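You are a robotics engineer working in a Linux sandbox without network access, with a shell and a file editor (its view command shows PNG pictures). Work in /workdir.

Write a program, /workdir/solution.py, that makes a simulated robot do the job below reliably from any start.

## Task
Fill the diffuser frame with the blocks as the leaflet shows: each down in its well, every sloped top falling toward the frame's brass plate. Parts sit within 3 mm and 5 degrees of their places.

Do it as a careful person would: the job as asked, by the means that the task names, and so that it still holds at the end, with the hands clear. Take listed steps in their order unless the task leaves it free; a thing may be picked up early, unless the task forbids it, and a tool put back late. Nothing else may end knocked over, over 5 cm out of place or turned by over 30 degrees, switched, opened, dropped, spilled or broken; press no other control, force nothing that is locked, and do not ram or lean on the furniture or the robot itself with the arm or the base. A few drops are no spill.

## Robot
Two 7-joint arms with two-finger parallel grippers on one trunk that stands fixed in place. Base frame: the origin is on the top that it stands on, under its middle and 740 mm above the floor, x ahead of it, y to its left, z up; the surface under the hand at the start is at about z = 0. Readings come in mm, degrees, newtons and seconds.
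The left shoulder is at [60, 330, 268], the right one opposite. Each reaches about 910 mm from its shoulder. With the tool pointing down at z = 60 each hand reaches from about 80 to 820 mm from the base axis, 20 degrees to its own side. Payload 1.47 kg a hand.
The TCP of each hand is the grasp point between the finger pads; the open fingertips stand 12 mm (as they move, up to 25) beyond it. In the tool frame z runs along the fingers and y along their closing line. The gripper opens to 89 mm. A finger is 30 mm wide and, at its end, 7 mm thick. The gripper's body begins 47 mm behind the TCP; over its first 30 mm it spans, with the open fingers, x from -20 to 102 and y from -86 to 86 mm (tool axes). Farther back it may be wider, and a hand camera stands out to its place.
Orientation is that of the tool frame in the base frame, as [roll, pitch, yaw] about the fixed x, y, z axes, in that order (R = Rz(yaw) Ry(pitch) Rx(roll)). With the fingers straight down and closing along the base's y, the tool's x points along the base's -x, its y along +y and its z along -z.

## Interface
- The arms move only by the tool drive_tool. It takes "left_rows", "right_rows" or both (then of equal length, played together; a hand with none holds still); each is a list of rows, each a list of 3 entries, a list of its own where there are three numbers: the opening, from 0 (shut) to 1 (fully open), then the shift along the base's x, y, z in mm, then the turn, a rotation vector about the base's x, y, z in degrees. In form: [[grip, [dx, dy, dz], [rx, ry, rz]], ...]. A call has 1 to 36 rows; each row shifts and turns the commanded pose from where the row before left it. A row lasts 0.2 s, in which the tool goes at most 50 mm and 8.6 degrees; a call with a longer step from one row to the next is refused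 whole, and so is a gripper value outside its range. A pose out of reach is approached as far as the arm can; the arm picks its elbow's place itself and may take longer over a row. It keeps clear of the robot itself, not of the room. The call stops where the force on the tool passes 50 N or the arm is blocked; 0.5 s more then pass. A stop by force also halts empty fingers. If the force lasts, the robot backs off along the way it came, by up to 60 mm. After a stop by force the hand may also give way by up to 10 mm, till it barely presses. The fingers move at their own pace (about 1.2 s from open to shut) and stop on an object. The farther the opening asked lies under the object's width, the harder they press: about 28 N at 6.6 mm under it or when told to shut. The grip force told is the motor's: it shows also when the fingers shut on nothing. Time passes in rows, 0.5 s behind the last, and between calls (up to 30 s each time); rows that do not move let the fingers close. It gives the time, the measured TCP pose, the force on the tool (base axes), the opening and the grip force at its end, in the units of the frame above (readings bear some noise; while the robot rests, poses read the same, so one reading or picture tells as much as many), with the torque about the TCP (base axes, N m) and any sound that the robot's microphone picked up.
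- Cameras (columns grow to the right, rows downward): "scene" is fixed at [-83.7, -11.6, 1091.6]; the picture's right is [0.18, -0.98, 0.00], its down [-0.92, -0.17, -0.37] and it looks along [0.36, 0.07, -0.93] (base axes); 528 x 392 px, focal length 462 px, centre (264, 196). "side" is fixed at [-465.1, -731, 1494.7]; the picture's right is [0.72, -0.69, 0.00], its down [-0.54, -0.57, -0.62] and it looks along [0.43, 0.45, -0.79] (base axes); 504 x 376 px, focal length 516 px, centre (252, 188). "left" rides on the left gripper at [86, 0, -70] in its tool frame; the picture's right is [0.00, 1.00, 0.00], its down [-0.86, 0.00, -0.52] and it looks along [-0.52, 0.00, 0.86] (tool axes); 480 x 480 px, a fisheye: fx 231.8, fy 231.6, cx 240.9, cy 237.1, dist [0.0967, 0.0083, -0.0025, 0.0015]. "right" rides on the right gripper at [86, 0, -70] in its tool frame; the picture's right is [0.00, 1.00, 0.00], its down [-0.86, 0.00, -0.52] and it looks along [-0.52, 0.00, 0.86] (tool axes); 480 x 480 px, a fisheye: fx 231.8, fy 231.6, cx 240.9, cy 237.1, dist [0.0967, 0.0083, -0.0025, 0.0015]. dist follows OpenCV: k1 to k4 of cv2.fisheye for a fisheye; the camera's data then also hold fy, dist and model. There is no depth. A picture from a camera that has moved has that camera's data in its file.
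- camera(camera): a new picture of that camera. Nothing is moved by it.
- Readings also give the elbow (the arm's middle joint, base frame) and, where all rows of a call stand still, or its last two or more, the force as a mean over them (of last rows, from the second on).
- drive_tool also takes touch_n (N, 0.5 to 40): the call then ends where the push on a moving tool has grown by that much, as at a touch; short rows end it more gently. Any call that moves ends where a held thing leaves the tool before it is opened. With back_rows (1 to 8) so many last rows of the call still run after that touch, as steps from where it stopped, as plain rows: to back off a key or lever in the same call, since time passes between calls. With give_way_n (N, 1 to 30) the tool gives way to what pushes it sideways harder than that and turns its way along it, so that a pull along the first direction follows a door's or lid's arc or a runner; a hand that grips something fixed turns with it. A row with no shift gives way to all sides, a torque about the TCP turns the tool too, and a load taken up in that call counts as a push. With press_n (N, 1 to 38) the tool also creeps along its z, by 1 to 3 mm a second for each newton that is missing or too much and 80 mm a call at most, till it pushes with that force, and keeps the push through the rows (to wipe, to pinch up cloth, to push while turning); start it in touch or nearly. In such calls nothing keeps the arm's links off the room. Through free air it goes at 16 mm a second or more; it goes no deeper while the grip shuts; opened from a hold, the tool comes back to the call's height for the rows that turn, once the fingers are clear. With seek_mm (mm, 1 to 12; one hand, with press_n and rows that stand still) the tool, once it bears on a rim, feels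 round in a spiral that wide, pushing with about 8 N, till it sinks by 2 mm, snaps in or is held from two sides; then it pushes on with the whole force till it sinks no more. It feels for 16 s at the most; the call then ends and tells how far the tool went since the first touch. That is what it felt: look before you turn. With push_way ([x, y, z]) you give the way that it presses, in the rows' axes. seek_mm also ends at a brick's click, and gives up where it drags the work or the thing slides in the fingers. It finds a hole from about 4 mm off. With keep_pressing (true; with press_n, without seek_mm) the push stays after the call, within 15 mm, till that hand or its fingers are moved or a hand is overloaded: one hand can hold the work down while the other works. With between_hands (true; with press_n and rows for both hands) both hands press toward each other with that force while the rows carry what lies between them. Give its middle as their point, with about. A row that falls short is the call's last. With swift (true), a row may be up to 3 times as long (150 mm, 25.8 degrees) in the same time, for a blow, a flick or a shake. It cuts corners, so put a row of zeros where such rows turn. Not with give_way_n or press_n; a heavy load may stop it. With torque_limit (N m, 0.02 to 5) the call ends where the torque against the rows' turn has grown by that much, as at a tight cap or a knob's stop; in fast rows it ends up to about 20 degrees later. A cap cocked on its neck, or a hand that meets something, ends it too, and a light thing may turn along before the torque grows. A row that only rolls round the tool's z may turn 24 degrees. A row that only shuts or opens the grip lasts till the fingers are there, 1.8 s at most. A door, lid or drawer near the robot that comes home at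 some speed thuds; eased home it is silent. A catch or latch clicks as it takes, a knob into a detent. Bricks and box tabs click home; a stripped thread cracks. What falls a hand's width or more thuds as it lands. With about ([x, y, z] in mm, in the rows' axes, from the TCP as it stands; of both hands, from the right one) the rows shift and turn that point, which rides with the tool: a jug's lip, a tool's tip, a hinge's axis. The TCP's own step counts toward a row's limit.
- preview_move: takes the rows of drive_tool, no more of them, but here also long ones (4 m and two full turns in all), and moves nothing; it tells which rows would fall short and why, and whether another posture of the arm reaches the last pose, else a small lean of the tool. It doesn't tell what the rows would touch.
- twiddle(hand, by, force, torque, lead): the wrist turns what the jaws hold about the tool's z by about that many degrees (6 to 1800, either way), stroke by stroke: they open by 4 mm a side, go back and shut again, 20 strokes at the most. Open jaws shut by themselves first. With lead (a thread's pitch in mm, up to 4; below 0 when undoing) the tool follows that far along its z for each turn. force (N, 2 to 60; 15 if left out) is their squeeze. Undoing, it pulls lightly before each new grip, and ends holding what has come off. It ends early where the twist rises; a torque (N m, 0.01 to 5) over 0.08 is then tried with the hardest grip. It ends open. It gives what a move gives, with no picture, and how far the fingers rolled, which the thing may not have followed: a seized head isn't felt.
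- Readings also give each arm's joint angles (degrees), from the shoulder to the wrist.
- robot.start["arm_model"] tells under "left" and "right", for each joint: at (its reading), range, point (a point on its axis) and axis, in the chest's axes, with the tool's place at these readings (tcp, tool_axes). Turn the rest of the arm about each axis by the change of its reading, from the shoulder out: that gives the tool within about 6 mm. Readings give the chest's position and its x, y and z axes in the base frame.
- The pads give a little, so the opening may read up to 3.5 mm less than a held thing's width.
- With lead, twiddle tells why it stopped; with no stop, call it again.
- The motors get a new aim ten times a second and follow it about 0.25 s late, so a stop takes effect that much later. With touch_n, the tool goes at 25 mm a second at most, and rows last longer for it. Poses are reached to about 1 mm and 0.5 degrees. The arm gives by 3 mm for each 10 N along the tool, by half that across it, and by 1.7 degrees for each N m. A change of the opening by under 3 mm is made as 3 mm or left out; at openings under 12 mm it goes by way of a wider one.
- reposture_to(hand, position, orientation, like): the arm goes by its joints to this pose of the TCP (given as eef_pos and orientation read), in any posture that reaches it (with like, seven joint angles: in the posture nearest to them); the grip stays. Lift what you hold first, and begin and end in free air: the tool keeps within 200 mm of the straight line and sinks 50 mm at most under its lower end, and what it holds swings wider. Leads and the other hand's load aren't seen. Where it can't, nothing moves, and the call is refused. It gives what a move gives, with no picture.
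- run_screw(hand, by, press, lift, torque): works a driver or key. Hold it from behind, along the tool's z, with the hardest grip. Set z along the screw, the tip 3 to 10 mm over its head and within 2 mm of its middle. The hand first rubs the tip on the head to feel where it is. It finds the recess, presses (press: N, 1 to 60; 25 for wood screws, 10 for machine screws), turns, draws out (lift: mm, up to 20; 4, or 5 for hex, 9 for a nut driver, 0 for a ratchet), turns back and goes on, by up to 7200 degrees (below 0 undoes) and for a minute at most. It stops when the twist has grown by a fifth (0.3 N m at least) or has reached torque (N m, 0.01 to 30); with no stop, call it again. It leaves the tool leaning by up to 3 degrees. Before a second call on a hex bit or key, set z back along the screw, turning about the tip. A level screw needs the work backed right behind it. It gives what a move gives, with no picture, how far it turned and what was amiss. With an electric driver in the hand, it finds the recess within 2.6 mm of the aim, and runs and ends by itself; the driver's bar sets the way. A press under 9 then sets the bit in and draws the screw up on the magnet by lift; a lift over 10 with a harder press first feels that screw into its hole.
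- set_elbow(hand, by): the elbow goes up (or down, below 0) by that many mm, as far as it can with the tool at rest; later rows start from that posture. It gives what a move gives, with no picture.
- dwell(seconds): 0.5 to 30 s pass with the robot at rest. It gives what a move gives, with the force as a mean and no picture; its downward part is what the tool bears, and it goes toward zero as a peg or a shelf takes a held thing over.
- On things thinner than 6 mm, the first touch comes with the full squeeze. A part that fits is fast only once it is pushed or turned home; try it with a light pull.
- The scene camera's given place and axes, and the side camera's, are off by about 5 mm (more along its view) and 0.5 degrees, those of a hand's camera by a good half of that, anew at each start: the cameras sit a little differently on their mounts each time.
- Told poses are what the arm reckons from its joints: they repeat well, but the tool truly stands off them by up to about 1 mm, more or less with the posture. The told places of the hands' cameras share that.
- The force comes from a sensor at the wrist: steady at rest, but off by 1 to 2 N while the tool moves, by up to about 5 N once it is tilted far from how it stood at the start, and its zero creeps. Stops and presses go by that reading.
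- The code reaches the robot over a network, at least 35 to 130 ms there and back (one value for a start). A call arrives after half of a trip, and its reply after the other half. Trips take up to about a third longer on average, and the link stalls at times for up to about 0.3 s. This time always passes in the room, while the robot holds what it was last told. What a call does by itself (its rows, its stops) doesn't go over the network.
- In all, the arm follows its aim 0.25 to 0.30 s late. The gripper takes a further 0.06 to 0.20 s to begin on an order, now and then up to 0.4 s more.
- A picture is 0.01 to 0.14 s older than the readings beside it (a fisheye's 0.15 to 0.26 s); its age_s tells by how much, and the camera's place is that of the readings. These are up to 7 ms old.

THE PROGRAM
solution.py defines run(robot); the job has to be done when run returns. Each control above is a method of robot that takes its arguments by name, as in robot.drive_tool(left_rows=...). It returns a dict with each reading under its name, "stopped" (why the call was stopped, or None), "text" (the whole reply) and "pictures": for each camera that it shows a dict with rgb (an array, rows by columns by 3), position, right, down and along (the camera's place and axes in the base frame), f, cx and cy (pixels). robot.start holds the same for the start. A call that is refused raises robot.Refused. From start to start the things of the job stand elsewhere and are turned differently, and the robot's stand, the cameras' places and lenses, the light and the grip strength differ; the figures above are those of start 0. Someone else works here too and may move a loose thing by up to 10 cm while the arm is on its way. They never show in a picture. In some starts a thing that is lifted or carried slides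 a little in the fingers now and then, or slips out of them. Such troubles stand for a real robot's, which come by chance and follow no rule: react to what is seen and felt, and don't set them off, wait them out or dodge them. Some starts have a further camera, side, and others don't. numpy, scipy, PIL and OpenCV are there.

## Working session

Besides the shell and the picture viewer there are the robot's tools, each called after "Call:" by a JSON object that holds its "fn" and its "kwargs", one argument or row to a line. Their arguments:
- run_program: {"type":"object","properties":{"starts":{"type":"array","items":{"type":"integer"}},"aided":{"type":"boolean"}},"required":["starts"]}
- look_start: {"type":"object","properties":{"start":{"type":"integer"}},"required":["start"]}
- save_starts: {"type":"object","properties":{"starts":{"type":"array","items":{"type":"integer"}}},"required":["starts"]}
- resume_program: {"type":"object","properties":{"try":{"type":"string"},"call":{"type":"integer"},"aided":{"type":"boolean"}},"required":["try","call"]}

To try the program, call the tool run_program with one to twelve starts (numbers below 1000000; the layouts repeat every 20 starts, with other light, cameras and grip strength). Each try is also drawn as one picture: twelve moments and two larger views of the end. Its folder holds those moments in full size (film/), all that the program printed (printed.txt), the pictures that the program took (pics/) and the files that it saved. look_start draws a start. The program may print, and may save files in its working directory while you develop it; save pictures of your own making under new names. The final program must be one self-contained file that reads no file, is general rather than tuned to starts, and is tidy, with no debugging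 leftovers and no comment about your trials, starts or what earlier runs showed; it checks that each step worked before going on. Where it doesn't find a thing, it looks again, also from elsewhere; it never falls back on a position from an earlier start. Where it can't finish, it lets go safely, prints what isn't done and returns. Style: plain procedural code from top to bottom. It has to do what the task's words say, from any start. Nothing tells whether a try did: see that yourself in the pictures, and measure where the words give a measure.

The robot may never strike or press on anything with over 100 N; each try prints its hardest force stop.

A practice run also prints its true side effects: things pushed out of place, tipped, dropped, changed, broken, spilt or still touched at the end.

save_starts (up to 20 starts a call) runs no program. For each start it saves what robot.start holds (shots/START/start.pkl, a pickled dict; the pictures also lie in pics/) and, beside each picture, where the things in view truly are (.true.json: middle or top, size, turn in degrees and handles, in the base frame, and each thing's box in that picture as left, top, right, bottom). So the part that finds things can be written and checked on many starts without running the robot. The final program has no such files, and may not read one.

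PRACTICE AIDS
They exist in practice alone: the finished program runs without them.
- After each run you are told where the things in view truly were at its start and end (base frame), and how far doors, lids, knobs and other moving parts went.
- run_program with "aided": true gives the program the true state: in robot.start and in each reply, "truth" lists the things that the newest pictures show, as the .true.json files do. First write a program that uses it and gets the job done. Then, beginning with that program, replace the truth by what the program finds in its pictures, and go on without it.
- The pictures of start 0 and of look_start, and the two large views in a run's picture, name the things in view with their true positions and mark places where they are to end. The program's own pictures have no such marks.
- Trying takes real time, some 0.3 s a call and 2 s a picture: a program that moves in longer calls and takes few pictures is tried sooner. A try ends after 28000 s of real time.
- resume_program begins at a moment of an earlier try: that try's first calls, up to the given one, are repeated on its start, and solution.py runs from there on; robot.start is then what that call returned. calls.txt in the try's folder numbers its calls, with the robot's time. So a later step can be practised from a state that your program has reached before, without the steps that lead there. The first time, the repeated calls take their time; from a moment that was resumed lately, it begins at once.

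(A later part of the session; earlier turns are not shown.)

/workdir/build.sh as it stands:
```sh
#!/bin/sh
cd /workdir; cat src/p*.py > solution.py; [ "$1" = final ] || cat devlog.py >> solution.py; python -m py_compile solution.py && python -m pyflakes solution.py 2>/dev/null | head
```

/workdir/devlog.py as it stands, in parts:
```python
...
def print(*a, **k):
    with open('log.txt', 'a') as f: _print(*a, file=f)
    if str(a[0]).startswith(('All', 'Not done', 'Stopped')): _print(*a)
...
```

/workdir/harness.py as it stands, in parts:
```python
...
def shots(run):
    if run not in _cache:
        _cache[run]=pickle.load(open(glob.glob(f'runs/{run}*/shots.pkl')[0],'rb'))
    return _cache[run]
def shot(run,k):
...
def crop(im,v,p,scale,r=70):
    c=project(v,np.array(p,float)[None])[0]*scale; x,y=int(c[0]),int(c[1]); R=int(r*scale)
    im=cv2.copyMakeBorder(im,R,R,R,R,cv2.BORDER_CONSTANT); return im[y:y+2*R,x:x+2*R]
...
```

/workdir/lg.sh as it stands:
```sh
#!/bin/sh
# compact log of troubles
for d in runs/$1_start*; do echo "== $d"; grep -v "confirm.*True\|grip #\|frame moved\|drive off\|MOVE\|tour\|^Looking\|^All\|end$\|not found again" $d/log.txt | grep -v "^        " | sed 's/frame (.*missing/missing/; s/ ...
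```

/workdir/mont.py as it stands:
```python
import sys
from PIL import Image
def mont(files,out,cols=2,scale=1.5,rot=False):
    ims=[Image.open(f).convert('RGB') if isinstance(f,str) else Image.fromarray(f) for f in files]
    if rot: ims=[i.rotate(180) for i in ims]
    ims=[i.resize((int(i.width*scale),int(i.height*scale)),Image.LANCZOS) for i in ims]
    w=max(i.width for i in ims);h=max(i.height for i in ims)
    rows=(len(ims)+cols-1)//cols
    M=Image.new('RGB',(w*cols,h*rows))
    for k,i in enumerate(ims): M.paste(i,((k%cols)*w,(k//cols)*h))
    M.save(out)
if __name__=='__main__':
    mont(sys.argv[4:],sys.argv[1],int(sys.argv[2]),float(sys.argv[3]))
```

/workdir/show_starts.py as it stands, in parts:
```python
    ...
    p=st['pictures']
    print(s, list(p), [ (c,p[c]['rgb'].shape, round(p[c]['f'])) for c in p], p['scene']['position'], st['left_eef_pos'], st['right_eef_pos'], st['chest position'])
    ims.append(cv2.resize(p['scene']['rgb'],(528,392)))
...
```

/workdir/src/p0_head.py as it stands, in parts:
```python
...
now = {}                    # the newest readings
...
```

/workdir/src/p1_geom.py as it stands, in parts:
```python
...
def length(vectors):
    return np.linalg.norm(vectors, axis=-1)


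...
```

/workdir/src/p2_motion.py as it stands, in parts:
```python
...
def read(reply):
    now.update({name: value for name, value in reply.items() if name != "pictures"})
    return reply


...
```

Call:
{"fn": "run_program", "kwargs": {
  "starts": [40,41,42,43,44,47,48,51],
  "aided": true
}}

```text
start 40: the program ran to its end; ended at 1393 s after 770 calls; force stops 0; side effects: none; picture: runs/017_start40/film.png
truly, at the start (base frame, mm): diffuser block middle [274.0, -93.0, 31.0], turned -94.0 degrees; diffuser block middle [369.0, 382.0, 44.0], turned 89.0 degrees; diffuser block middle [369.0, -178.0, 56.0], turned 6.0 degrees; diffuser block middle [369.0, 297.0, 31.0], turned -175.0 degrees; diffuser block middle [369.0, -263.0, 44.0], turned -90.0 degrees; diffuser block middle [464.0, -93.0, 44.0], turned 2.0 degrees; diffuser block middle [245.0, -308.0, 69.0], turned 31.0 degrees; diffuser block middle [274.0, 382.0, 31.0], turned -93.0 degrees; diffuser block middle [464.0, 382.0, 69.0], turned -6.0 degrees; diffuser block middle [464.0, -178.0, 56.0], turned -177.0 degrees; diffuser block middle [369.0, 467.0, 56.0], turned -94.0 degrees; diffuser block middle [274.0, 297.0, 31.0], turned -174.0 degrees; diffuser block middle [137.0, -149.0, 20.0], turned 174.0 degrees; diffuser block middle [249.0, 577.0, 20.0], turned 6.0 degrees; diffuser block middle [369.0, -93.0, 31.0], turned -180.0 degrees; diffuser frame middle [378.0, 102.0, 22.0], turned -90.0 degrees
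truly, at the end (base frame, mm): diffuser block middle [333.0, 57.0, 43.0], turned -90.0 degrees; diffuser block middle [379.0, 193.0, 56.0], turned -90.0 degrees; diffuser block middle [334.0, 102.0, 68.0], turned -90.0 degrees; diffuser block middle [333.0, 192.0, 43.0], turned -90.0 degrees; diffuser block middle [334.0, 12.0, 56.0], turned -90.0 degrees; diffuser block middle [424.0, 57.0, 56.0], turned -90.0 degrees; diffuser block middle [379.0, 57.0, 81.0], turned -90.0 degrees; diffuser block middle [378.0, 102.0, 43.0], turned -90.0 degrees; diffuser block middle [379.0, 147.0, 81.0], turned -90.0 degrees; diffuser block middle [379.0, 12.0, 68.0], turned -90.0 degrees; diffuser block middle [424.0, 192.0, 68.0], turned -90.0 degrees; diffuser block middle [424.0, 147.0, 43.0], turned -91.0 degrees; diffuser block middle [425.0, 103.0, 81.0], turned -90.0 degrees; diffuser block middle [334.0, 148.0, 56.0], turned -90.0 degrees; diffuser block middle [425.0, 12.0, 43.0], turned -90.0 degrees; diffuser frame middle [378.0, 102.0, 22.0], turned -90.0 degrees
All blocks are in their wells.

start 41: the program ran to its end; ended at 1677 s after 739 calls; force stops 0; side effects: none; picture: runs/017_start41/film.png
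truly, at the start (base frame, mm): diffuser block middle [224.0, -93.0, 31.0], turned -94.0 degrees; diffuser block middle [319.0, 382.0, 44.0], turned 89.0 degrees; diffuser block middle [319.0, -178.0, 56.0], turned 6.0 degrees; diffuser block middle [319.0, 297.0, 31.0], turned -175.0 degrees; diffuser block middle [319.0, -263.0, 44.0], turned -90.0 degrees; diffuser block middle [402.0, -73.0, 44.0], turned -51.0 degrees; diffuser block middle [76.0, -95.0, 61.0], turned 61.0 degrees; diffuser block middle [224.0, 382.0, 31.0], turned -93.0 degrees; diffuser block middle [414.0, 382.0, 69.0], turned -6.0 degrees; diffuser block middle [414.0, -178.0, 56.0], turned -177.0 degrees; diffuser block middle [319.0, 467.0, 56.0], turned -94.0 degrees; diffuser block middle [224.0, 297.0, 31.0], turned -174.0 degrees; diffuser block middle [88.0, -196.0, 61.0], turned -163.0 degrees; diffuser block middle [121.0, 446.0, 20.0], turned 37.0 degrees; diffuser block middle [319.0, -93.0, 31.0], turned -180.0 degrees; diffuser leaflet middle [586.0, 113.0, 133.0], turned -90.0 degrees
truly, at the end (base frame, mm): diffuser block middle [283.0, 57.0, 43.0], turned -90.0 degrees; diffuser block middle [329.0, 193.0, 56.0], turned -90.0 degrees; diffuser block middle [319.0, -178.0, 56.0], turned 6.0 degrees; diffuser block middle [283.0, 192.0, 43.0], turned -89.0 degrees; diffuser block middle [284.0, 12.0, 56.0], turned -90.0 degrees; diffuser block middle [375.0, 57.0, 56.0], turned -90.0 degrees; diffuser block middle [76.0, -95.0, 61.0], turned 61.0 degrees; diffuser block middle [328.0, 102.0, 43.0], turned -90.0 degrees; diffuser block middle [414.0, 382.0, 69.0], turned -6.0 degrees; diffuser block middle [414.0, -178.0, 56.0], turned -177.0 degrees; diffuser block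 middle [319.0, 467.0, 56.0], turned -94.0 degrees; diffuser block middle [374.0, 147.0, 43.0], turned -90.0 degrees; diffuser block middle [88.0, -196.0, 61.0], turned -163.0 degrees; diffuser block middle [50.0, 133.0, 36.0], turned -180.0 degrees; diffuser block middle [374.0, 12.0, 43.0], turned -90.0 degrees; kit board middle [319.0, 102.0, 4.0], turned -90.0 degrees
Stopped: no way found for the left arm
Not done: these blocks are not in their wells: 1 yellow, 3 red, 3 blue.

start 42: the program ran to its end; ended at 1321 s after 792 calls; force stops 0; side effects: none; picture: runs/017_start42/film.png
truly, at the start (base frame, mm): diffuser block middle [274.0, -143.0, 31.0], turned -94.0 degrees; diffuser block middle [369.0, 332.0, 44.0], turned 89.0 degrees; diffuser block middle [369.0, -228.0, 56.0], turned 6.0 degrees; diffuser block middle [369.0, 247.0, 31.0], turned -175.0 degrees; diffuser block middle [369.0, -313.0, 44.0], turned -90.0 degrees; diffuser block middle [446.0, -124.0, 44.0], turned 146.0 degrees; diffuser block middle [110.0, -154.0, 20.0], turned -88.0 degrees; diffuser block middle [274.0, 332.0, 31.0], turned -93.0 degrees; diffuser block middle [464.0, 332.0, 69.0], turned -6.0 degrees; diffuser block middle [464.0, -228.0, 56.0], turned -177.0 degrees; diffuser block middle [369.0, 417.0, 56.0], turned -94.0 degrees; diffuser block middle [274.0, 247.0, 31.0], turned -174.0 degrees; diffuser block middle [253.0, -217.0, 69.0], turned 47.0 degrees; diffuser block middle [232.0, 423.0, 44.0], turned -109.0 degrees; diffuser block middle [369.0, -143.0, 31.0], turned -180.0 degrees; diffuser frame middle [378.0, 52.0, 22.0], turned -90.0 degrees
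truly, at the end (base frame, mm): diffuser block middle [334.0, 6.0, 43.0], turned -90.0 degrees; diffuser block middle [379.0, 143.0, 56.0], turned -90.0 degrees; diffuser block middle [379.0, -38.0, 68.0], turned -90.0 degrees; diffuser block middle [333.0, 142.0, 43.0], turned -90.0 degrees; diffuser block middle [424.0, 7.0, 56.0], turned -90.0 degrees; diffuser block middle [334.0, -38.0, 56.0], turned -90.0 degrees; diffuser block middle [110.0, -154.0, 20.0], turned -88.0 degrees; diffuser block middle [379.0, 52.0, 43.0], turned -91.0 degrees; diffuser block middle [464.0, 332.0, 69.0], turned -6.0 degrees; diffuser block middle [334.0, 52.0, 68.0], turned -90.0 degrees; diffuser block middle [489.0, 39.0, 28.0], turned 9.0 degrees; diffuser block middle [424.0, 98.0, 43.0], turned -90.0 degrees; diffuser block middle [253.0, -217.0, 69.0], turned 47.0 degrees; diffuser block middle [334.0, 98.0, 56.0], turned -90.0 degrees; diffuser block middle [424.0, -38.0, 43.0], turned -90.0 degrees; diffuser frame middle [378.0, 52.0, 22.0], turned -90.0 degrees
Stopped: no red block can be taken
Not done: these blocks are not in their wells: 1 red, 3 blue.

start 43: the program ran to its end; ended at 1618 s after 886 calls; force stops 0; side effects: none; picture: runs/017_start43/film.png
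truly, at the start (base frame, mm): diffuser block middle [274.0, -93.0, 31.0], turned -94.0 degrees; diffuser block middle [369.0, 382.0, 44.0], turned 89.0 degrees; diffuser block middle [369.0, -178.0, 56.0], turned 6.0 degrees; diffuser block middle [369.0, 297.0, 31.0], turned -175.0 degrees; diffuser block middle [172.0, -40.0, 20.0], turned -69.0 degrees; diffuser block middle [462.0, -72.0, 44.0], turned -172.0 degrees; diffuser block middle [238.0, -296.0, 69.0], turned -69.0 degrees; diffuser block middle [274.0, 382.0, 31.0], turned -93.0 degrees; diffuser block middle [464.0, 382.0, 69.0], turned -6.0 degrees; diffuser block middle [464.0, -178.0, 56.0], turned -177.0 degrees; diffuser block middle [369.0, 467.0, 56.0], turned -94.0 degrees; diffuser block middle [274.0, 297.0, 31.0], turned -174.0 degrees; diffuser block middle [136.0, -225.0, 20.0], turned 105.0 degrees; diffuser block middle [229.0, 479.0, 44.0], turned 84.0 degrees; diffuser block middle [369.0, -93.0, 31.0], turned -180.0 degrees; diffuser frame middle [378.0, 102.0, 22.0], turned -90.0 degrees
truly, at the end (base frame, mm): diffuser block middle [334.0, 56.0, 43.0], turned -90.0 degrees; diffuser block middle [379.0, 193.0, 56.0], turned -90.0 degrees; diffuser block middle [380.0, 11.0, 68.0], turned -90.0 degrees; diffuser block middle [333.0, 193.0, 43.0], turned -90.0 degrees; diffuser block middle [334.0, 11.0, 56.0], turned -90.0 degrees; diffuser block middle [424.0, 57.0, 56.0], turned -90.0 degrees; diffuser block middle [424.0, 102.0, 81.0], turned -91.0 degrees; diffuser block middle [379.0, 102.0, 43.0], turned -91.0 degrees; diffuser block middle [379.0, 148.0, 81.0], turned -89.0 degrees; diffuser block middle [334.0, 102.0, 68.0], turned -90.0 degrees; diffuser block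 middle [424.0, 193.0, 68.0], turned -90.0 degrees; diffuser block middle [424.0, 148.0, 43.0], turned -89.0 degrees; diffuser block middle [380.0, 56.0, 81.0], turned -90.0 degrees; diffuser block middle [334.0, 147.0, 56.0], turned -90.0 degrees; diffuser block middle [424.0, 11.0, 43.0], turned -90.0 degrees; diffuser frame middle [379.0, 102.0, 22.0], turned -90.0 degrees
All blocks are in their wells.

start 44: the program ran to its end; ended at 1435 s after 819 calls; force stops 0; side effects: none; picture: runs/017_start44/film.png
truly, at the start (base frame, mm): diffuser block middle [224.0, -93.0, 31.0], turned -94.0 degrees; diffuser block middle [319.0, 382.0, 44.0], turned 89.0 degrees; diffuser block middle [319.0, -178.0, 56.0], turned 6.0 degrees; diffuser block middle [319.0, 297.0, 31.0], turned -175.0 degrees; diffuser block middle [319.0, -263.0, 44.0], turned -90.0 degrees; diffuser block middle [414.0, -93.0, 44.0], turned 2.0 degrees; diffuser block middle [167.0, -197.0, 69.0], turned -48.0 degrees; diffuser block middle [224.0, 382.0, 31.0], turned -93.0 degrees; diffuser block middle [414.0, 382.0, 69.0], turned -6.0 degrees; diffuser block middle [414.0, -178.0, 56.0], turned -177.0 degrees; diffuser block middle [319.0, 467.0, 56.0], turned -94.0 degrees; diffuser block middle [224.0, 297.0, 31.0], turned -174.0 degrees; diffuser block middle [224.0, -263.0, 69.0], turned 173.0 degrees; diffuser block middle [182.0, 474.0, 44.0], turned -77.0 degrees; diffuser block middle [319.0, -93.0, 31.0], turned -180.0 degrees; diffuser leaflet middle [574.0, 102.0, 133.0], turned -90.0 degrees
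truly, at the end (base frame, mm): diffuser block middle [283.0, 56.0, 43.0], turned -90.0 degrees; diffuser block middle [328.0, 192.0, 56.0], turned -89.0 degrees; diffuser block middle [330.0, 12.0, 68.0], turned -90.0 degrees; diffuser block middle [283.0, 192.0, 43.0], turned -90.0 degrees; diffuser block middle [284.0, 12.0, 56.0], turned -90.0 degrees; diffuser block middle [374.0, 57.0, 56.0], turned -90.0 degrees; diffuser block middle [375.0, 103.0, 81.0], turned -90.0 degrees; diffuser block middle [374.0, 147.0, 43.0], turned -90.0 degrees; diffuser block middle [329.0, 147.0, 81.0], turned -90.0 degrees; diffuser block middle [284.0, 102.0, 68.0], turned -90.0 degrees; diffuser block middle [374.0, 193.0, 68.0], turned -89.0 degrees; diffuser block middle [329.0, 103.0, 43.0], turned -90.0 degrees; diffuser block middle [329.0, 56.0, 81.0], turned -90.0 degrees; diffuser block middle [284.0, 148.0, 56.0], turned -90.0 degrees; diffuser block middle [374.0, 12.0, 43.0], turned -90.0 degrees; diffuser frame middle [328.0, 102.0, 22.0], turned -90.0 degrees
All blocks are in their wells.

start 47: the program ran to its end; ended at 1989 s after 1135 calls; force stops 0; side effects: none; picture: runs/017_start47/film.png
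truly, at the start (base frame, mm): diffuser block middle [224.0, -93.0, 31.0], turned -94.0 degrees; diffuser block middle [168.0, 339.0, 44.0], turned -10.0 degrees; diffuser block middle [319.0, -178.0, 56.0], turned 6.0 degrees; diffuser block middle [319.0, 297.0, 31.0], turned -175.0 degrees; diffuser block middle [319.0, -263.0, 44.0], turned -90.0 degrees; diffuser block middle [414.0, -93.0, 44.0], turned 2.0 degrees; diffuser block middle [181.0, -161.0, 69.0], turned 125.0 degrees; diffuser block middle [224.0, 382.0, 31.0], turned -93.0 degrees; diffuser block middle [414.0, 382.0, 69.0], turned -6.0 degrees; diffuser block middle [414.0, -178.0, 56.0], turned -177.0 degrees; diffuser block middle [319.0, 467.0, 56.0], turned -94.0 degrees; diffuser block middle [224.0, 297.0, 31.0], turned -174.0 degrees; diffuser block middle [222.0, -349.0, 61.0], turned 165.0 degrees; diffuser block middle [185.0, 518.0, 44.0], turned 65.0 degrees; diffuser block middle [319.0, -93.0, 31.0], turned -180.0 degrees; diffuser leaflet middle [574.0, 102.0, 133.0], turned -90.0 degrees
truly, at the end (base frame, mm): diffuser block middle [284.0, 57.0, 43.0], turned -90.0 degrees; diffuser block middle [284.0, 148.0, 56.0], turned -90.0 degrees; diffuser block middle [329.0, 12.0, 68.0], turned -89.0 degrees; diffuser block middle [284.0, 192.0, 43.0], turned -89.0 degrees; diffuser block middle [285.0, 12.0, 56.0], turned -90.0 degrees; diffuser block middle [375.0, 56.0, 56.0], turned -90.0 degrees; diffuser block middle [374.0, 102.0, 81.0], turned -90.0 degrees; diffuser block middle [329.0, 101.0, 43.0], turned -90.0 degrees; diffuser block middle [330.0, 147.0, 81.0], turned -90.0 degrees; diffuser block middle [284.0, 102.0, 68.0], turned -90.0 degrees; diffuser block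 middle [374.0, 193.0, 68.0], turned -90.0 degrees; diffuser block middle [374.0, 147.0, 43.0], turned -90.0 degrees; diffuser block middle [329.0, 57.0, 81.0], turned -89.0 degrees; diffuser block middle [329.0, 192.0, 56.0], turned -89.0 degrees; diffuser block middle [375.0, 11.0, 43.0], turned -90.0 degrees; diffuser frame middle [329.0, 102.0, 22.0], turned -90.0 degrees
All blocks are in their wells.

start 48: the program ran to its end; ended at 1179 s after 665 calls; force stops 0; side effects: none; picture: runs/017_start48/film.png
truly, at the start (base frame, mm): diffuser block middle [274.0, -243.0, 31.0], turned -94.0 degrees; diffuser block middle [369.0, 232.0, 44.0], turned 89.0 degrees; diffuser block middle [369.0, -328.0, 56.0], turned 6.0 degrees; diffuser block middle [369.0, 147.0, 31.0], turned -175.0 degrees; diffuser block middle [369.0, -413.0, 44.0], turned -90.0 degrees; diffuser block middle [441.0, -230.0, 44.0], turned -131.0 degrees; diffuser block middle [234.0, -388.0, 69.0], turned -95.0 degrees; diffuser block middle [274.0, 232.0, 31.0], turned -93.0 degrees; diffuser block middle [464.0, 232.0, 69.0], turned -6.0 degrees; diffuser block middle [464.0, -328.0, 56.0], turned -177.0 degrees; diffuser block middle [222.0, 317.0, 56.0], turned 120.0 degrees; diffuser block middle [274.0, 147.0, 31.0], turned -174.0 degrees; diffuser block middle [144.0, -452.0, 61.0], turned -112.0 degrees; diffuser block middle [267.0, 424.0, 20.0], turned 176.0 degrees; diffuser block middle [369.0, -243.0, 31.0], turned -180.0 degrees; diffuser leaflet middle [624.0, -48.0, 133.0], turned -90.0 degrees
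truly, at the end (base frame, mm): diffuser block middle [334.0, -94.0, 43.0], turned -90.0 degrees; diffuser block middle [379.0, 43.0, 56.0], turned -90.0 degrees; diffuser block middle [379.0, -138.0, 68.0], turned -90.0 degrees; diffuser block middle [333.0, 43.0, 43.0], turned -90.0 degrees; diffuser block middle [334.0, -2.0, 56.0], turned -90.0 degrees; diffuser block middle [424.0, -93.0, 56.0], turned -90.0 degrees; diffuser block middle [379.0, -94.0, 81.0], turned -90.0 degrees; diffuser block middle [379.0, -48.0, 43.0], turned -90.0 degrees; diffuser block middle [424.0, -48.0, 81.0], turned -90.0 degrees; diffuser block middle [334.0, -48.0, 68.0], turned -90.0 degrees; diffuser block middle [424.0, 42.0, 68.0], turned -90.0 degrees; diffuser block middle [424.0, -2.0, 43.0], turned -90.0 degrees; diffuser block middle [379.0, -2.0, 81.0], turned -90.0 degrees; diffuser block middle [334.0, -139.0, 56.0], turned -90.0 degrees; diffuser block middle [425.0, -138.0, 43.0], turned -90.0 degrees
All blocks are in their wells.

start 51: the program ran to its end; ended at 2576 s after 1558 calls; force stops 0; side effects: none; picture: runs/017_start51/film.png
truly, at the start (base frame, mm): diffuser block middle [274.0, -243.0, 31.0], turned -94.0 degrees; diffuser block middle [369.0, 232.0, 44.0], turned 89.0 degrees; diffuser block middle [369.0, -328.0, 56.0], turned 6.0 degrees; diffuser block middle [369.0, 147.0, 31.0], turned -175.0 degrees; diffuser block middle [369.0, -413.0, 44.0], turned -90.0 degrees; diffuser block middle [476.0, -215.0, 44.0], turned -20.0 degrees; diffuser block middle [221.0, -345.0, 69.0], turned 17.0 degrees; diffuser block middle [274.0, 232.0, 31.0], turned -93.0 degrees; diffuser block middle [464.0, 232.0,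 69.0], turned -6.0 degrees; diffuser block middle [464.0, -328.0, 56.0], turned -177.0 degrees; diffuser block middle [255.0, 361.0, 56.0], turned -118.0 degrees; diffuser block middle [274.0, 147.0, 31.0], turned -174.0 degrees; diffuser block middle [131.0, -487.0, 61.0], turned -26.0 degrees; diffuser block middle [150.0, 226.0, 20.0], turned 86.0 degrees; diffuser block middle [369.0, -243.0, 31.0], turned -180.0 degrees; diffuser leaflet middle [631.0, -37.0, 133.0], turned -89.0 degrees
truly, at the end (base frame, mm): diffuser block middle [335.0, -94.0, 43.0], turned -90.0 degrees; diffuser block middle [379.0, 43.0, 56.0], turned -90.0 degrees; diffuser block middle [379.0, -144.0, 70.0], turned -90.0 degrees; diffuser block middle [333.0, 42.0, 43.0], turned -90.0 degrees; diffuser block middle [334.0, -139.0, 56.0], turned -90.0 degrees; diffuser block middle [424.0, -93.0, 56.0], turned -90.0 degrees; diffuser block middle [380.0, -94.0, 81.0], turned -90.0 degrees; diffuser block middle [379.0, -48.0, 43.0], turned -91.0 degrees; diffuser block middle [379.0, -3.0, 81.0], turned -90.0 degrees; diffuser block middle [333.0, -48.0, 68.0], turned -90.0 degrees; diffuser block middle [424.0, 42.0, 68.0], turned -90.0 degrees; diffuser block middle [424.0, -3.0, 43.0], turned -90.0 degrees; diffuser block middle [425.0, -47.0, 81.0], turned -90.0 degrees; diffuser block middle [334.0, -3.0, 56.0], turned -89.0 degrees; diffuser block middle [424.0, -138.0, 43.0], turned -89.0 degrees
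All blocks are in their wells.
```

```bash
cd /workdir && ./build.sh; ./lg.sh 017 | grep -v "survey done.*missing \[0, 0, 0, 0\]" | grep -v "REPOSTURE" | cut -c1-135; grep "MOVE" runs/017_start41/log.txt | tail -12 | cut -c1-170
```

```text
== runs/017_start40
[ 666| 535] INJECTED DROP 9 red
[ 667| 537] GET CLEAR right Trouble('the block slipped out of the right hand')
[ 910| 717] INJECTED DROP 11 red
[ 911| 718] GET CLEAR right Trouble('the block slipped out of the right hand')
== runs/017_start41
[ 405| 372] INJECTED DROP 6 yellow
[ 406| 373] GET CLEAR left Trouble('the block slipped out of the left hand')
[ 772| 641] INJECTED DROP 8 yellow
[ 773| 643] GET CLEAR left Trouble('the block slipped out of the left hand')
[ 861| 731] GET CLEAR left Trouble("the left hand did not get down: stopped in row 4 (left hand): the force on the tool changed by as m
[1071|1005] GET CLEAR left NoWay('no way found for the left arm')
[1162|1365] survey done #138 missing [0, 0, 1, 1] seated 8
[1172|1384] GET CLEAR left NoWay('no way found for the left arm')
[1269|1697] survey done #147 missing [0, 0, 1, 0] seated 8
[1281|1720] GET CLEAR left NoWay('no way found for the left arm')
[1377|2071] survey done #156 missing [0, 0, 1, 1] seated 8
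[1392|2099] GET CLEAR left NoWay('no way found for the left arm')
[1493|2507] survey done #165 missing [0, 0, 1, 1] seated 8
[1507|2535] GET CLEAR left NoWay('no way found for the left arm')
[1618|2941] GET CLEAR left NoWay('no way found for the left arm')
[1677|3217] GET CLEAR left NoWay('no way found for the left arm')
Stopped: no way found for the left arm
Not done: these blocks are not in their wells: 1 yellow, 3 red, 3 blue.
== runs/017_start42
[ 154| 188]    GONE #23 yellow (445.9 -123.6 43.4) yaw 145.6 tilt 0.0  | true [440.0, -154.0, 44.0] yaw 151.0 tilt 0 err [5.9, 30.4, -0
[ 154| 188] GET CLEAR right Trouble('the white block or one near it is not where it was')
[ 588| 496] INJECTED DROP 8 yellow
[ 590| 498] GET CLEAR left Trouble('the block slipped out of the left hand')
[ 875| 698] INJECTED DROP 11 red
[ 876| 700] GET CLEAR left Trouble('the block slipped out of the left hand')
Stopped: no red block can be taken
Not done: these blocks are not in their wells: 1 red, 3 blue.
== runs/017_start43
[ 200| 214]    GONE #28 white (273.9 297.2 30.9) yaw -174.4 tilt 0.0  | true [332.0, 297.0, 31.0] yaw -168.0 tilt 0 err [-58.1, 0.2, -0
[ 200| 214] GET CLEAR left Trouble('the white block or one near it is not where it was')
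[ 631| 523] INJECTED DROP 8 yellow
[ 632| 524] GET CLEAR left Trouble('the block slipped out of the left hand')
[1116| 935] INJECTED DROP 13 blue
[1117| 936] GET CLEAR right Trouble('the block slipped out of the right hand')
== runs/017_start44
[ 203| 233]    GONE #28 white (224.3 297.1 30.9) yaw -174.9 tilt 0.0  | true [210.0, 214.0, 31.0] yaw -180.0 tilt 0 err [14.3, 83.1, -0
[ 203| 233] GET CLEAR left Trouble('the white block or one near it is not where it was')
[ 680| 573] INJECTED DROP 10 red
[ 681| 574] GET CLEAR right Trouble('the block slipped out of the right hand')
[ 930| 764] INJECTED DROP 11 red
[ 931| 766] GET CLEAR right Trouble('the block slipped out of the right hand')
[1268|1025] GET CLEAR right Trouble('the right hand stopped on its way up: stopped in row 8 (right hand): the held thing left the tool;
== runs/017_start47
[ 352| 326] GET CLEAR right Trouble('the right hand stopped on its way up: stopped in row 7 (right hand): the held thing left the tool;
[ 447| 395] INJECTED DROP 5 yellow
[ 448| 396] GET CLEAR right Trouble('the block slipped out of the right hand')
[ 634| 530] GET CLEAR left Trouble('the left arm stopped on its way:  the held thing left the tool; ')
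[1042| 879] GET CLEAR right Trouble('the right hand stopped on its way up: stopped in row 9 (right hand): the held thing left the tool;
[1128| 945] GET CLEAR right Trouble('the right arm stopped on its way:  the held thing left the tool; ')
[1266|1062] GET CLEAR right Trouble('the right hand stopped on its way up: stopped in row 10 (right hand): the held thing left the tool
[1364|1140] INJECTED DROP 10 red
[1365|1141] GET CLEAR right Trouble('the block slipped out of the right hand')
[1506|1234] GET CLEAR left Trouble('the left arm stopped on its way:  the held thing left the tool; ')
[1734|1413] GET CLEAR right Trouble('the right arm stopped on its way:  the held thing left the tool; ')
== runs/017_start48
[ 470| 419] INJECTED DROP 7 yellow
[ 471| 421] GET CLEAR right Trouble('the block slipped out of the right hand')
[ 974| 787] INJECTED DROP 12 blue
[ 975| 789] GET CLEAR left Trouble('the block slipped out of the left hand')
== runs/017_start51
[ 716| 603] INJECTED DROP 10 red
[ 717| 604] GET CLEAR right Trouble('the block slipped out of the right hand')
[1003| 835] INJECTED DROP 13 blue
[1004| 836] GET CLEAR right Trouble('the block slipped out of the right hand')
[1050| 867]    GONE #126 white (333.4 -92.9 42.9) yaw -90.0 tilt 0.0  | true [334.0, -94.0, 43.0] yaw -90.0 tilt 0 err [-0.6, 1.1, -0.1
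[1050| 867]    confirm #126 False white (1, -1) (333.4 -92.9 42.9) yaw -90.0 tilt 0.0 score 0.27 n 177 rolled [0.19]  | true [334.0, -9
[1176|1004] survey done #151 missing [1, 0, 0, 0] seated 12
[1404|1198] survey done #192 missing [1, 0, 0, 0] seated 12
[1575|1333] survey done #228 missing [1, 0, 0, 0] seated 12
[1740|1470] survey done #264 missing [1, 0, 0, 0] seated 12
[1915|1607] survey done #300 missing [1, 0, 0, 0] seated 12
[2087|1743] survey done #336 missing [1, 0, 0, 0] seated 12
[2260|1876] survey done #372 missing [1, 0, 0, 0] seated 12
[ 697| 600] MOVE yellow left (257.2 341.0 28.0) yaw -101.6 tilt 90.0 lean 45>45 along depth 37 open 60 cost -3.5 -> (257.8 342.7 8.0) yaw -90.0 tilt 0.0
[ 745| 626] MOVE yellow left (256.8 342.2 43.4) yaw -89.8 tilt 0.0 lean 8>8 along depth 35 open 60 cost -4.2 -> (-1, -1)
[ 820| 713] MOVE yellow left (194.7 150.8 36.5) yaw -99.2 tilt 164.0 lean 47>45 along depth 28 open 60 cost -3.4 -> (212.8 -74.8 28.0) yaw 90.0 tilt 90.0
[ 908| 815] MOVE yellow left (193.8 150.8 36.5) yaw -100.2 tilt 164.0 lean 47>45 along depth 45 open 60 cost -2.8 -> (212.8 -74.8 28.0) yaw -118.9 tilt 90.0
[ 986| 884] MOVE yellow left (211.9 -109.2 28.0) yaw -72.0 tilt 90.0 lean 15>75 along depth 22 open 60 cost -1.5 -> (47.8 132.7 0.0) yaw 180.0 tilt 0.0
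[1071| 974] MOVE yellow left (47.2 133.3 35.4) yaw 179.9 tilt 0.0 lean 8>8 along depth 35 open 60 cost -3.4 -> (-1, -1)
[1162|1368] MOVE yellow left (50.2 132.7 35.4) yaw 178.6 tilt 0.0 lean 8>8 along depth 35 open 60 cost -3.4 -> (-1, -1)
[1269|1700] MOVE yellow left (49.7 132.7 35.4) yaw 178.9 tilt 0.0 lean 8>8 across depth 20 open 60 cost -3.3 -> (-1, -1)
[1377|2074] MOVE yellow left (49.4 132.9 35.4) yaw 179.3 tilt 0.0 lean 16>16 along depth 30 open 60 cost -2.7 -> (-1, -1)
[1493|2510] MOVE yellow left (49.5 132.9 35.4) yaw 179.9 tilt 0.0 lean 16>16 along depth 25 open 60 cost -2.7 -> (-1, -1)
[1603|2914] MOVE yellow left (49.2 132.9 35.4) yaw 177.5 tilt 0.0 lean 0>0 across depth 19 open 60 cost -1.8 -> (-1, -1)
[1677|3197] MOVE yellow left (49.7 133.2 35.4) yaw 177.4 tilt 0.0 lean 30>30 along depth 29 open 60 cost -1.7 -> (-1, -1)
```

```bash
cd /workdir && awk -F'[][|]' '($2+0>=985 && $2+0<=1172)' runs/017_start41/log.txt | cut -c1-220| grep -v "frame moved"; cat > t_dbg.py <<'EOF'
exec(open('harness.py').read())
S=shots('017_start41')
for k,sh in enumerate(S):
    if 980<sh['now']['t']<1170 : print(k,sh['cam'],round(sh['now']['t']),sh['now']['left_eef_pos'],sh['now']['left_joint angles'],sh['now']['left_gripper_width'],np.degrees(sh['arms']['left']['rest']).round())
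EOF
python t_dbg.py
```

```text
[ 986| 856]    confirm #124 True yellow None (211.9 -109.2 28.0) yaw -72.0 tilt 90.0 score 0.67 n 50 rolled [0.55]  | true [213.0, -108.0, 28.0] yaw -162.0 tilt 90 err [-1.1, -1.2, 0.0]
[ 986| 884] MOVE yellow left (211.9 -109.2 28.0) yaw -72.0 tilt 90.0 lean 15>75 along depth 22 open 60 cost -1.5 -> (47.8 132.7 0.0) yaw 180.0 tilt 0.0
[1006| 892]    confirm #125 True yellow None (212.2 -107.7 28.0) yaw 64.0 tilt 90.0 score 0.83 n 78 rolled [0.59]  | true [213.0, -108.0, 28.0] yaw -162.0 tilt 90 err [-0.8, 0.3, 0.0]
[1014| 896]    confirm #126 True yellow None (212.3 -107.9 28.0) yaw 73.1 tilt 90.0 score 0.82 n 156 rolled [0.54]  | true [213.0, -108.0, 28.0] yaw -162.0 tilt 90 err [-0.7, 0.1, -0.0]
[1050| 946]    grip #127 moved 2.8 [0.78, 0.51] (45.5 133.1 225.6) yaw -180.0 tilt 0.4  | true [48.0, 132.0, 224.0] yaw -180.0 tilt 0 err [-2.5, 1.1, 1.6]
[1060| 957]    grip #128 moved 0.7 [0.68, 0.42] (48.1 133.4 57.2) yaw 179.9 tilt 0.6  | true [50.0, 132.0, 56.0] yaw -180.0 tilt 1 err [-1.9, 1.4, 1.2]
[1066| 960]    drive off [0.0, 0.6, 2.0] F [0.7, -0.5, 1.7] w 40.0 stopped in row 12 (left hand): the force on the tool changed by as much as was asked; the 
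[1071| 962]    confirm #129 True yellow None (47.2 133.3 35.4) yaw 179.9 tilt 0.0 score 0.82 n 26 rolled [0.52]  | true [50.0, 133.0, 36.0] yaw -180.0 tilt 0 err [-2.8, 0.3, -0.6]
[1071| 974] MOVE yellow left (47.2 133.3 35.4) yaw 179.9 tilt 0.0 lean 8>8 along depth 35 open 60 cost -3.4 -> (-1, -1)
[1071|1005] GET CLEAR left NoWay('no way found for the left arm')
[1106|1171] tour 2 views up to #131
[1106|1172]    not found again blue (413.7 383.1 68.4) yaw -6.0 tilt 0.0 0.0  | true [414.0, 382.0, 69.0] yaw -6.0 tilt 0 err [-0.3, 1.1, -0.6]
[1106|1172]    not found again red (318.3 468.1 55.9) yaw -93.4 tilt 0.0 0.0  | true [319.0, 467.0, 56.0] yaw -94.0 tilt 0 err [-0.7, 1.1, -0.1]
[1106|1172]    confirm #131 True white (-2, -1) (282.7 192.5 42.9) yaw -89.8 tilt 0.0 score 0.54 n 39 rolled [0.23]  | true [283.0, 192.0, 43.0] yaw -89.0 tilt 0 err [-0.3, 0.5, -0.1]
[1106|1172]    confirm #131 True white (2, 1) (373.6 12.0 42.9) yaw -89.8 tilt 0.0 score 0.74 n 100 rolled [0.45]  | true [374.0, 12.0, 43.0] yaw -90.0 tilt 0 err [-0.4, -0.0, -0.1]
[1106|1172]    confirm #131 True white (1, -1) (283.1 56.9 42.9) yaw -89.8 tilt 0.0 score 0.58 n 71 rolled [0.37]  | true [283.0, 57.0, 43.0] yaw -90.0 tilt 0 err [0.1, -0.1, -0.1]
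[1106|1172]    confirm #131 True white (-1, 1) (373.3 147.6 42.9) yaw -89.8 tilt 0.0 score 0.74 n 59 rolled [0.46]  | true [374.0, 147.0, 43.0] yaw -90.0 tilt 0 err [-0.7, 0.6, -0.1]
[1106|1172]    confirm #131 True white (0, 0) (328.2 102.3 42.9) yaw -89.8 tilt 0.0 score 0.69 n 49 rolled [0.39]  | true [328.0, 102.0, 43.0] yaw -90.0 tilt 0 err [0.2, 0.3, -0.1]
[1106|1172]    confirm #131 True yellow (1, 1) (373.5 57.2 55.4) yaw -89.8 tilt 0.0 score 0.75 n 106 rolled [0.51]  | true [375.0, 57.0, 56.0] yaw -90.0 tilt 0 err [-1.5, 0.2, -0.6]
[1106|1172]    confirm #131 True yellow (2, -1) (283.2 11.7 55.4) yaw -89.8 tilt 0.0 score 0.67 n 130 rolled [0.45]  | true [284.0, 12.0, 56.0] yaw -90.0 tilt 0 err [-0.8, -0.3, -0.6]
[1106|1172]    confirm #131 True yellow (-2, 0) (327.9 192.7 55.4) yaw -89.8 tilt 0.0 score 0.74 n 49 rolled [0.43]  | true [329.0, 193.0, 56.0] yaw -90.0 tilt 0 err [-1.1, -0.3, -0.6]
[1124|1268] tour 3 views up to #134
[1162|1361] tour 3 views up to #137
[1162|1365] survey done #138 frame (328.2 102.5 8.0) yaw -89.9 tilt 0.0  | true [319.0, 102.0, 4.0] yaw -90.0 tilt 0 err [9.2, 0.5, 18.0] missing [0, 0, 1, 1] seated 8
[1162|1368] MOVE yellow left (50.2 132.7 35.4) yaw 178.6 tilt 0.0 lean 8>8 along depth 35 open 60 cost -3.4 -> (-1, -1)
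[1172|1384] GET CLEAR left NoWay('no way found for the left arm')
124 left 986 [212.8, -77.6, 180.4] [69.5, -16.6, 3.0, 153.5, 84.7, 12.4, -96.8] 50.0 [-15. -49.  -0. 138.  -0.  91.   0.]
125 left 1006 [212.0, -123.4, 222.2] [73.9, 13.6, -0.5, 99.1, -4.1, 81.8, -15.6] 59.9 [-15. -49.  -0. 138.  -0.  91.   0.]
126 left 1014 [212.0, -121.6, 87.8] [72.5, 22.2, 0.7, 110.2, -4.9, 62.1, -13.5] 59.9 [-15. -49.  -0. 138.  -0.  91.   0.]
127 left 1050 [59.9, 131.9, 238.5] [-71.6, 40.8, 110.5, 153.4, 22.2, 91.1, -126.9] 40.0 [-15. -49.  -0. 138.  -0.  91.   0.]
128 left 1060 [62.0, 132.4, 70.4] [-29.8, 41.4, 60.6, 152.8, 9.8, 67.5, -143.3] 40.0 [-15. -49.  -0. 138.  -0.  91.   0.]
129 left 1071 [61.7, 132.3, 176.4] [-59.4, 32.2, 95.1, 154.6, 20.8, 84.7, -138.5] 50.0 [-15. -49.  -0. 138.  -0.  91.   0.]
130 right 1104 [61.6, 132.5, 176.8] [-59.5, 32.3, 95.2, 154.6, 20.8, 84.8, -138.4] 50.0 [ -59.   32.   95.  155.   21.   85. -138.]
131 right 1106 [61.6, 132.5, 176.8] [-59.5, 32.3, 95.2, 154.6, 20.8, 84.8, -138.4] 50.0 [ -59.   32.   95.  155.   21.   85. -138.]
132 right 1116 [61.6, 132.6, 176.8] [-59.5, 32.3, 95.2, 154.6, 20.8, 84.8, -138.4] 50.0 [ -59.   32.   95.  155.   21.   85. -138.]
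133 right 1119 [61.6, 132.5, 176.8] [-59.5, 32.3, 95.2, 154.6, 20.8, 84.8, -138.4] 50.0 [ -59.   32.   95.  155.   21.   85. -138.]
134 right 1122 [61.6, 132.6, 176.8] [-59.6, 32.3, 95.3, 154.6, 20.8, 84.8, -138.4] 50.0 [ -59.   32.   95.  155.   21.   85. -138.]
135 right 1156 [61.6, 132.6, 176.8] [-59.5, 32.3, 95.2, 154.6, 20.8, 84.8, -138.4] 50.0 [ -59.   32.   95.  155.   21.   85. -138.]
136 right 1159 [61.6, 132.5, 176.8] [-59.5, 32.3, 95.2, 154.6, 20.8, 84.8, -138.4] 50.0 [ -59.   32.   95.  155.   21.   85. -138.]
137 right 1162 [61.6, 132.6, 176.8] [-59.5, 32.3, 95.2, 154.6, 20.8, 84.8, -138.4] 50.0 [ -59.   32.   95.  155.   21.   85. -138.]
```

```bash
cd /workdir && awk -F'[][|]' '($2+0>=1000 && $2+0<=1200) || ($2+0>=2250)' runs/017_start51/log.txt | cut -c1-200| grep -v "frame moved\|tour"; grep "^        " runs/017_start51/log.txt | tail -3;  tail -5 runs/017_start42/log.txt | cut -c1-200
```

```text
[1003| 835] INJECTED DROP 13 blue
[1004| 836] GET CLEAR right Trouble('the block slipped out of the right hand')
[1050| 867]    GONE #126 white (333.4 -92.9 42.9) yaw -90.0 tilt 0.0  | true [334.0, -94.0, 43.0] yaw -90.0 tilt 0 err [-0.6, 1.1, -0.1]
[1050| 867]    confirm #126 False white (1, -1) (333.4 -92.9 42.9) yaw -90.0 tilt 0.0 score 0.27 n 177 rolled [0.19]  | true [334.0, -94.0, 43.0] yaw -90.0 tilt 0 err [-0.6, 1.1, -0.1]
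[1176|1004] survey done #151 frame (378.5 -47.8 8.0) yaw -90.0 tilt 0.0  | true [379.0, -48.0, 22.0] yaw -90.0 tilt 0 err [-0.5, 0.2, 0.0] missing [1, 0, 0, 0] seated 12
[1176|1005] MOVE blue right (286.4 -95.2 55.6) yaw -83.2 tilt 130.9 lean 56>75 across depth 59 open 60 cost -2.8 -> (382.8 -304.3 8.0) yaw 180.0 tilt 0.0
[1197|1014]    confirm #151 True blue None (285.6 -95.1 55.6) yaw -83.0 tilt 130.9 score 0.79 n 44 rolled [0.67]  | true [287.0, -95.0, 57.0] yaw -83.0 tilt 131 err [-1.4, -0.1, -1.4]
[2260|1876] survey done #372 frame (378.5 -47.8 8.0) yaw -90.0 tilt 0.0  | true [379.0, -48.0, 22.0] yaw -90.0 tilt 0 err [-0.5, 0.2, 0.0] missing [1, 0, 0, 0] seated 12
[2383|1958] survey done #396 frame (378.4 -47.8 8.0) yaw -90.0 tilt 0.0  | true [379.0, -48.0, 22.0] yaw -90.0 tilt 0 err [-0.6, 0.2, -0.0] missing [0, 0, 0, 0] seated 13
[2383|1962] MOVE blue right (382.0 -303.3 68.4) yaw -179.7 tilt 0.0 lean 0>0 along depth 46 open 60 cost -4.6 -> (1, 0)
[2410|1970]    confirm #396 True blue None (381.5 -303.2 68.4) yaw 179.7 tilt 0.0 score 0.72 n 102 rolled [0.61]  | true [382.0, -303.0, 69.0] yaw 179.0 tilt 0 err [-0.5, -0.2, -0.6]
[2417|1973]    confirm #397 True blue None (381.8 -303.0 68.4) yaw 179.7 tilt 0.0 score 0.73 n 204 rolled [0.61]  | true [382.0, -303.0, 69.0] yaw 179.0 tilt 0 err [-0.2, -0.0, -0.6]
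[2433|1983]    grip #398 moved 1.4 [0.69, 0.58] (377.0 -92.7 248.4) yaw -89.9 tilt 0.1  | true [378.0, -93.0, 249.0] yaw -90.0 tilt 0 err [-1.0, 0.3, -0.6]
[2440|1989]    grip #399 moved 0.6 [0.63, 0.52] (377.9 -94.7 176.1) yaw -90.0 tilt 0.2  | true [379.0, -95.0, 176.0] yaw -90.0 tilt 0 err [-1.1, 0.3, 0.1]
[2449|1993]    drive off [-0.2, 1.8, 15.3] F [-0.1, 2.2, 0.0] w 40.1 stopped in row 9 (right hand): the force on the tool changed by as much as was asked; the 
[2453|1997]    grip #400 moved 3.2 [0.65, 0.56] (379.2 -98.7 250.0) yaw -90.2 tilt 2.3  | true [380.0, -99.0, 250.0] yaw -90.0 tilt 2 err [-0.8, 0.3, -0.0]
[2460|2002]    grip #401 moved 0.6 [0.61, 0.52] (378.0 -94.2 176.5) yaw -90.2 tilt 0.1  | true [379.0, -95.0, 177.0] yaw -90.0 tilt 0 err [-1.0, 0.8, -0.5]
[2468|2007]    drive off [0.8, 0.1, 0.1] F [-1.4, 2.4, 2.5] w 40.1 None
[2472|2009]    confirm #402 True blue None (378.7 -94.0 80.7) yaw -89.2 tilt 0.0 score 0.68 n 53 rolled [0.45]  | true [380.0, -94.0, 81.0] yaw -90.0 tilt 0 err [-1.3, -0.0, -0.3]
[2472|2011] MOVE blue right (130.3 -488.1 60.4) yaw -25.4 tilt 0.0 lean 0>0 across depth 30 open 60 cost -3.8 -> (0, 1)
[2482|2015]    confirm #403 True blue None (130.5 -487.3 60.4) yaw -26.0 tilt 0.0 score 0.76 n 105 rolled [0.66]  | true [131.0, -487.0, 61.0] yaw -26.0 tilt 0 err [-0.5, -0.3, -0.6]
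[2490|2018]    confirm #404 True blue None (130.7 -487.5 60.4) yaw -26.1 tilt 0.0 score 0.74 n 210 rolled [0.63]  | true [131.0, -487.0, 61.0] yaw -26.0 tilt 0 err [-0.3, -0.5, -0.6]
[2504|2028]    grip #405 moved 1.6 [0.51, 0.37] (423.7 -50.1 248.8) yaw -90.0 tilt 0.4  | true [424.0, -50.0, 249.0] yaw -90.0 tilt 0 err [-0.3, -0.1, -0.2]
[2512|2035]    grip #406 moved 1.2 [0.61, 0.49] (423.7 -48.1 152.2) yaw -90.0 tilt 0.2  | true [424.0, -47.0, 152.0] yaw -90.0 tilt 1 err [-0.3, -1.1, 0.2]
[2520|2039]    drive off [0.7, -0.0, 0.4] F [-0.4, -0.8, 1.2] w 40.1 None
[2524|2041]    confirm #407 True blue None (425.0 -48.0 81.6) yaw -90.1 tilt 0.0 score 0.65 n 90 rolled [0.43]  | true [425.0, -47.0, 81.0] yaw -90.0 tilt 0 err [0.0, -1.0, 0.6]
[2568|2071] survey done #420 frame (378.6 -48.0 8.0) yaw -90.0 tilt 0.0  | true [379.0, -48.0, 22.0] yaw -90.0 tilt 0 err [-0.4, -0.0, -0.0] missing [0, 0, 0, 0] seated 15
[2576|2081] end
        yellow (150.5 226.1 20.0) yaw 86.1 tilt 90.0  | true [150.0, 226.0, 20.0] yaw 86.0 tilt 90 err [0.5, 0.1, -0.0]
        red (279.7 -48.3 44.4) yaw -89.7 tilt 126.1  | true [280.0, -49.0, 45.0] yaw -90.0 tilt 126 err [-0.3, 0.7, -0.6]
        blue (286.4 -95.2 55.6) yaw -83.2 tilt 130.9  | true [287.0, -95.0, 57.0] yaw -83.0 tilt 131 err [-0.6, -0.2, -1.4]
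        blue (110.1 -152.6 20.0) yaw -140.5 tilt 90.0  | true [110.0, -154.0, 20.0] yaw -88.0 tilt 90 err [0.1, 1.4, -0.0]
        red (488.7 38.5 28.0) yaw 9.1 tilt 90.0  | true [489.0, 39.0, 28.0] yaw 9.0 tilt 90 err [-0.3, -0.5, -0.0]
Stopped: no red block can be taken
Not done: these blocks are not in their wells: 1 red, 3 blue.
[1321|1112] end
```

View /workdir/runs/017_start51/film.png

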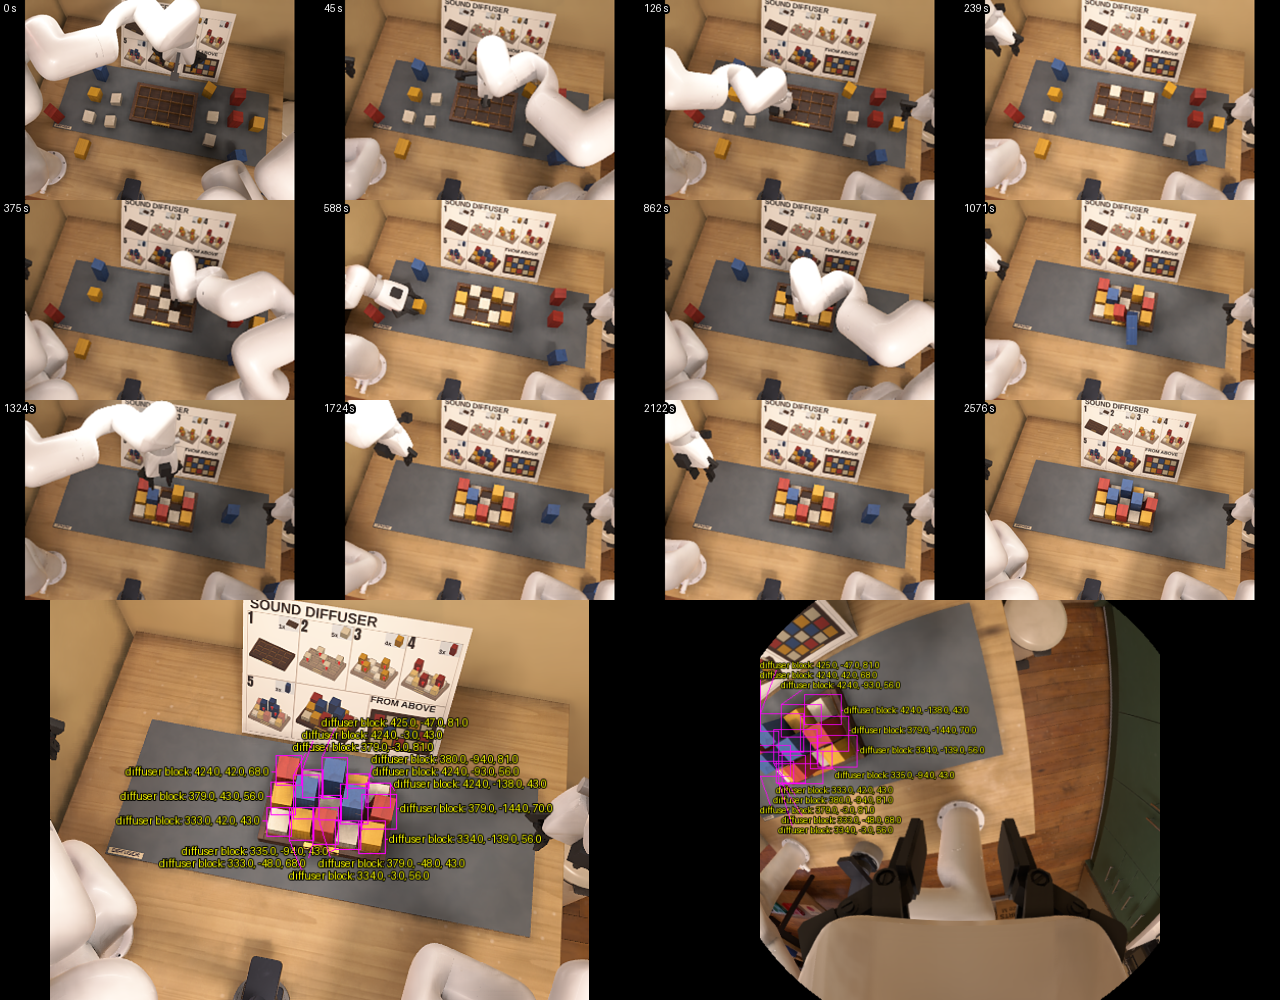

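```bash
cd /workdir && cat > t_dbg.py <<'EOF'
exec(open('harness.py').read())
S=shots('017_start51'); last=None
for k,sh in enumerate(S):
    for t in sh['truth'] or []:
        if 'block' in t['name'] and length(np.subtract(t['centre'],(379,-140,68)))<15:
            d=(t['centre'],t['yaw'],t['tilt'])
            if d!=last: print(k,round(sh['now']['t']),d)
            last=d
ims=[]
for k in (399,400,401,402):
    v=shot('017_start51',k); ims.append(cv2.resize(crop(v['rgb'],v,(379,-115,90),1,90),None,fx=2,fy=2,interpolation=cv2.INTER_CUBIC)); print(k,now['right_eef_pos'],now['right_orientation'])
cv2.imwrite('/tmp/a.png',np.hstack(ims)[...,::-1])
EOF
python t_dbg.py | tail -20
```

```text
76 687 ([379.0, -138.0, 68.0], -90.0, 0)
400 2453 ([379.0, -144.0, 70.0], -90.0, 8)
399 [378.9, -95.3, 208.9] [-180.0, 0.0, -89.8]
400 [380.0, -98.9, 282.1] [-179.9, 0.2, -89.9]
401 [378.9, -96.1, 208.8] [-179.9, 2.5, -89.9]
402 [380.0, -96.3, 178.3] [180.0, 2.9, -89.9]
```

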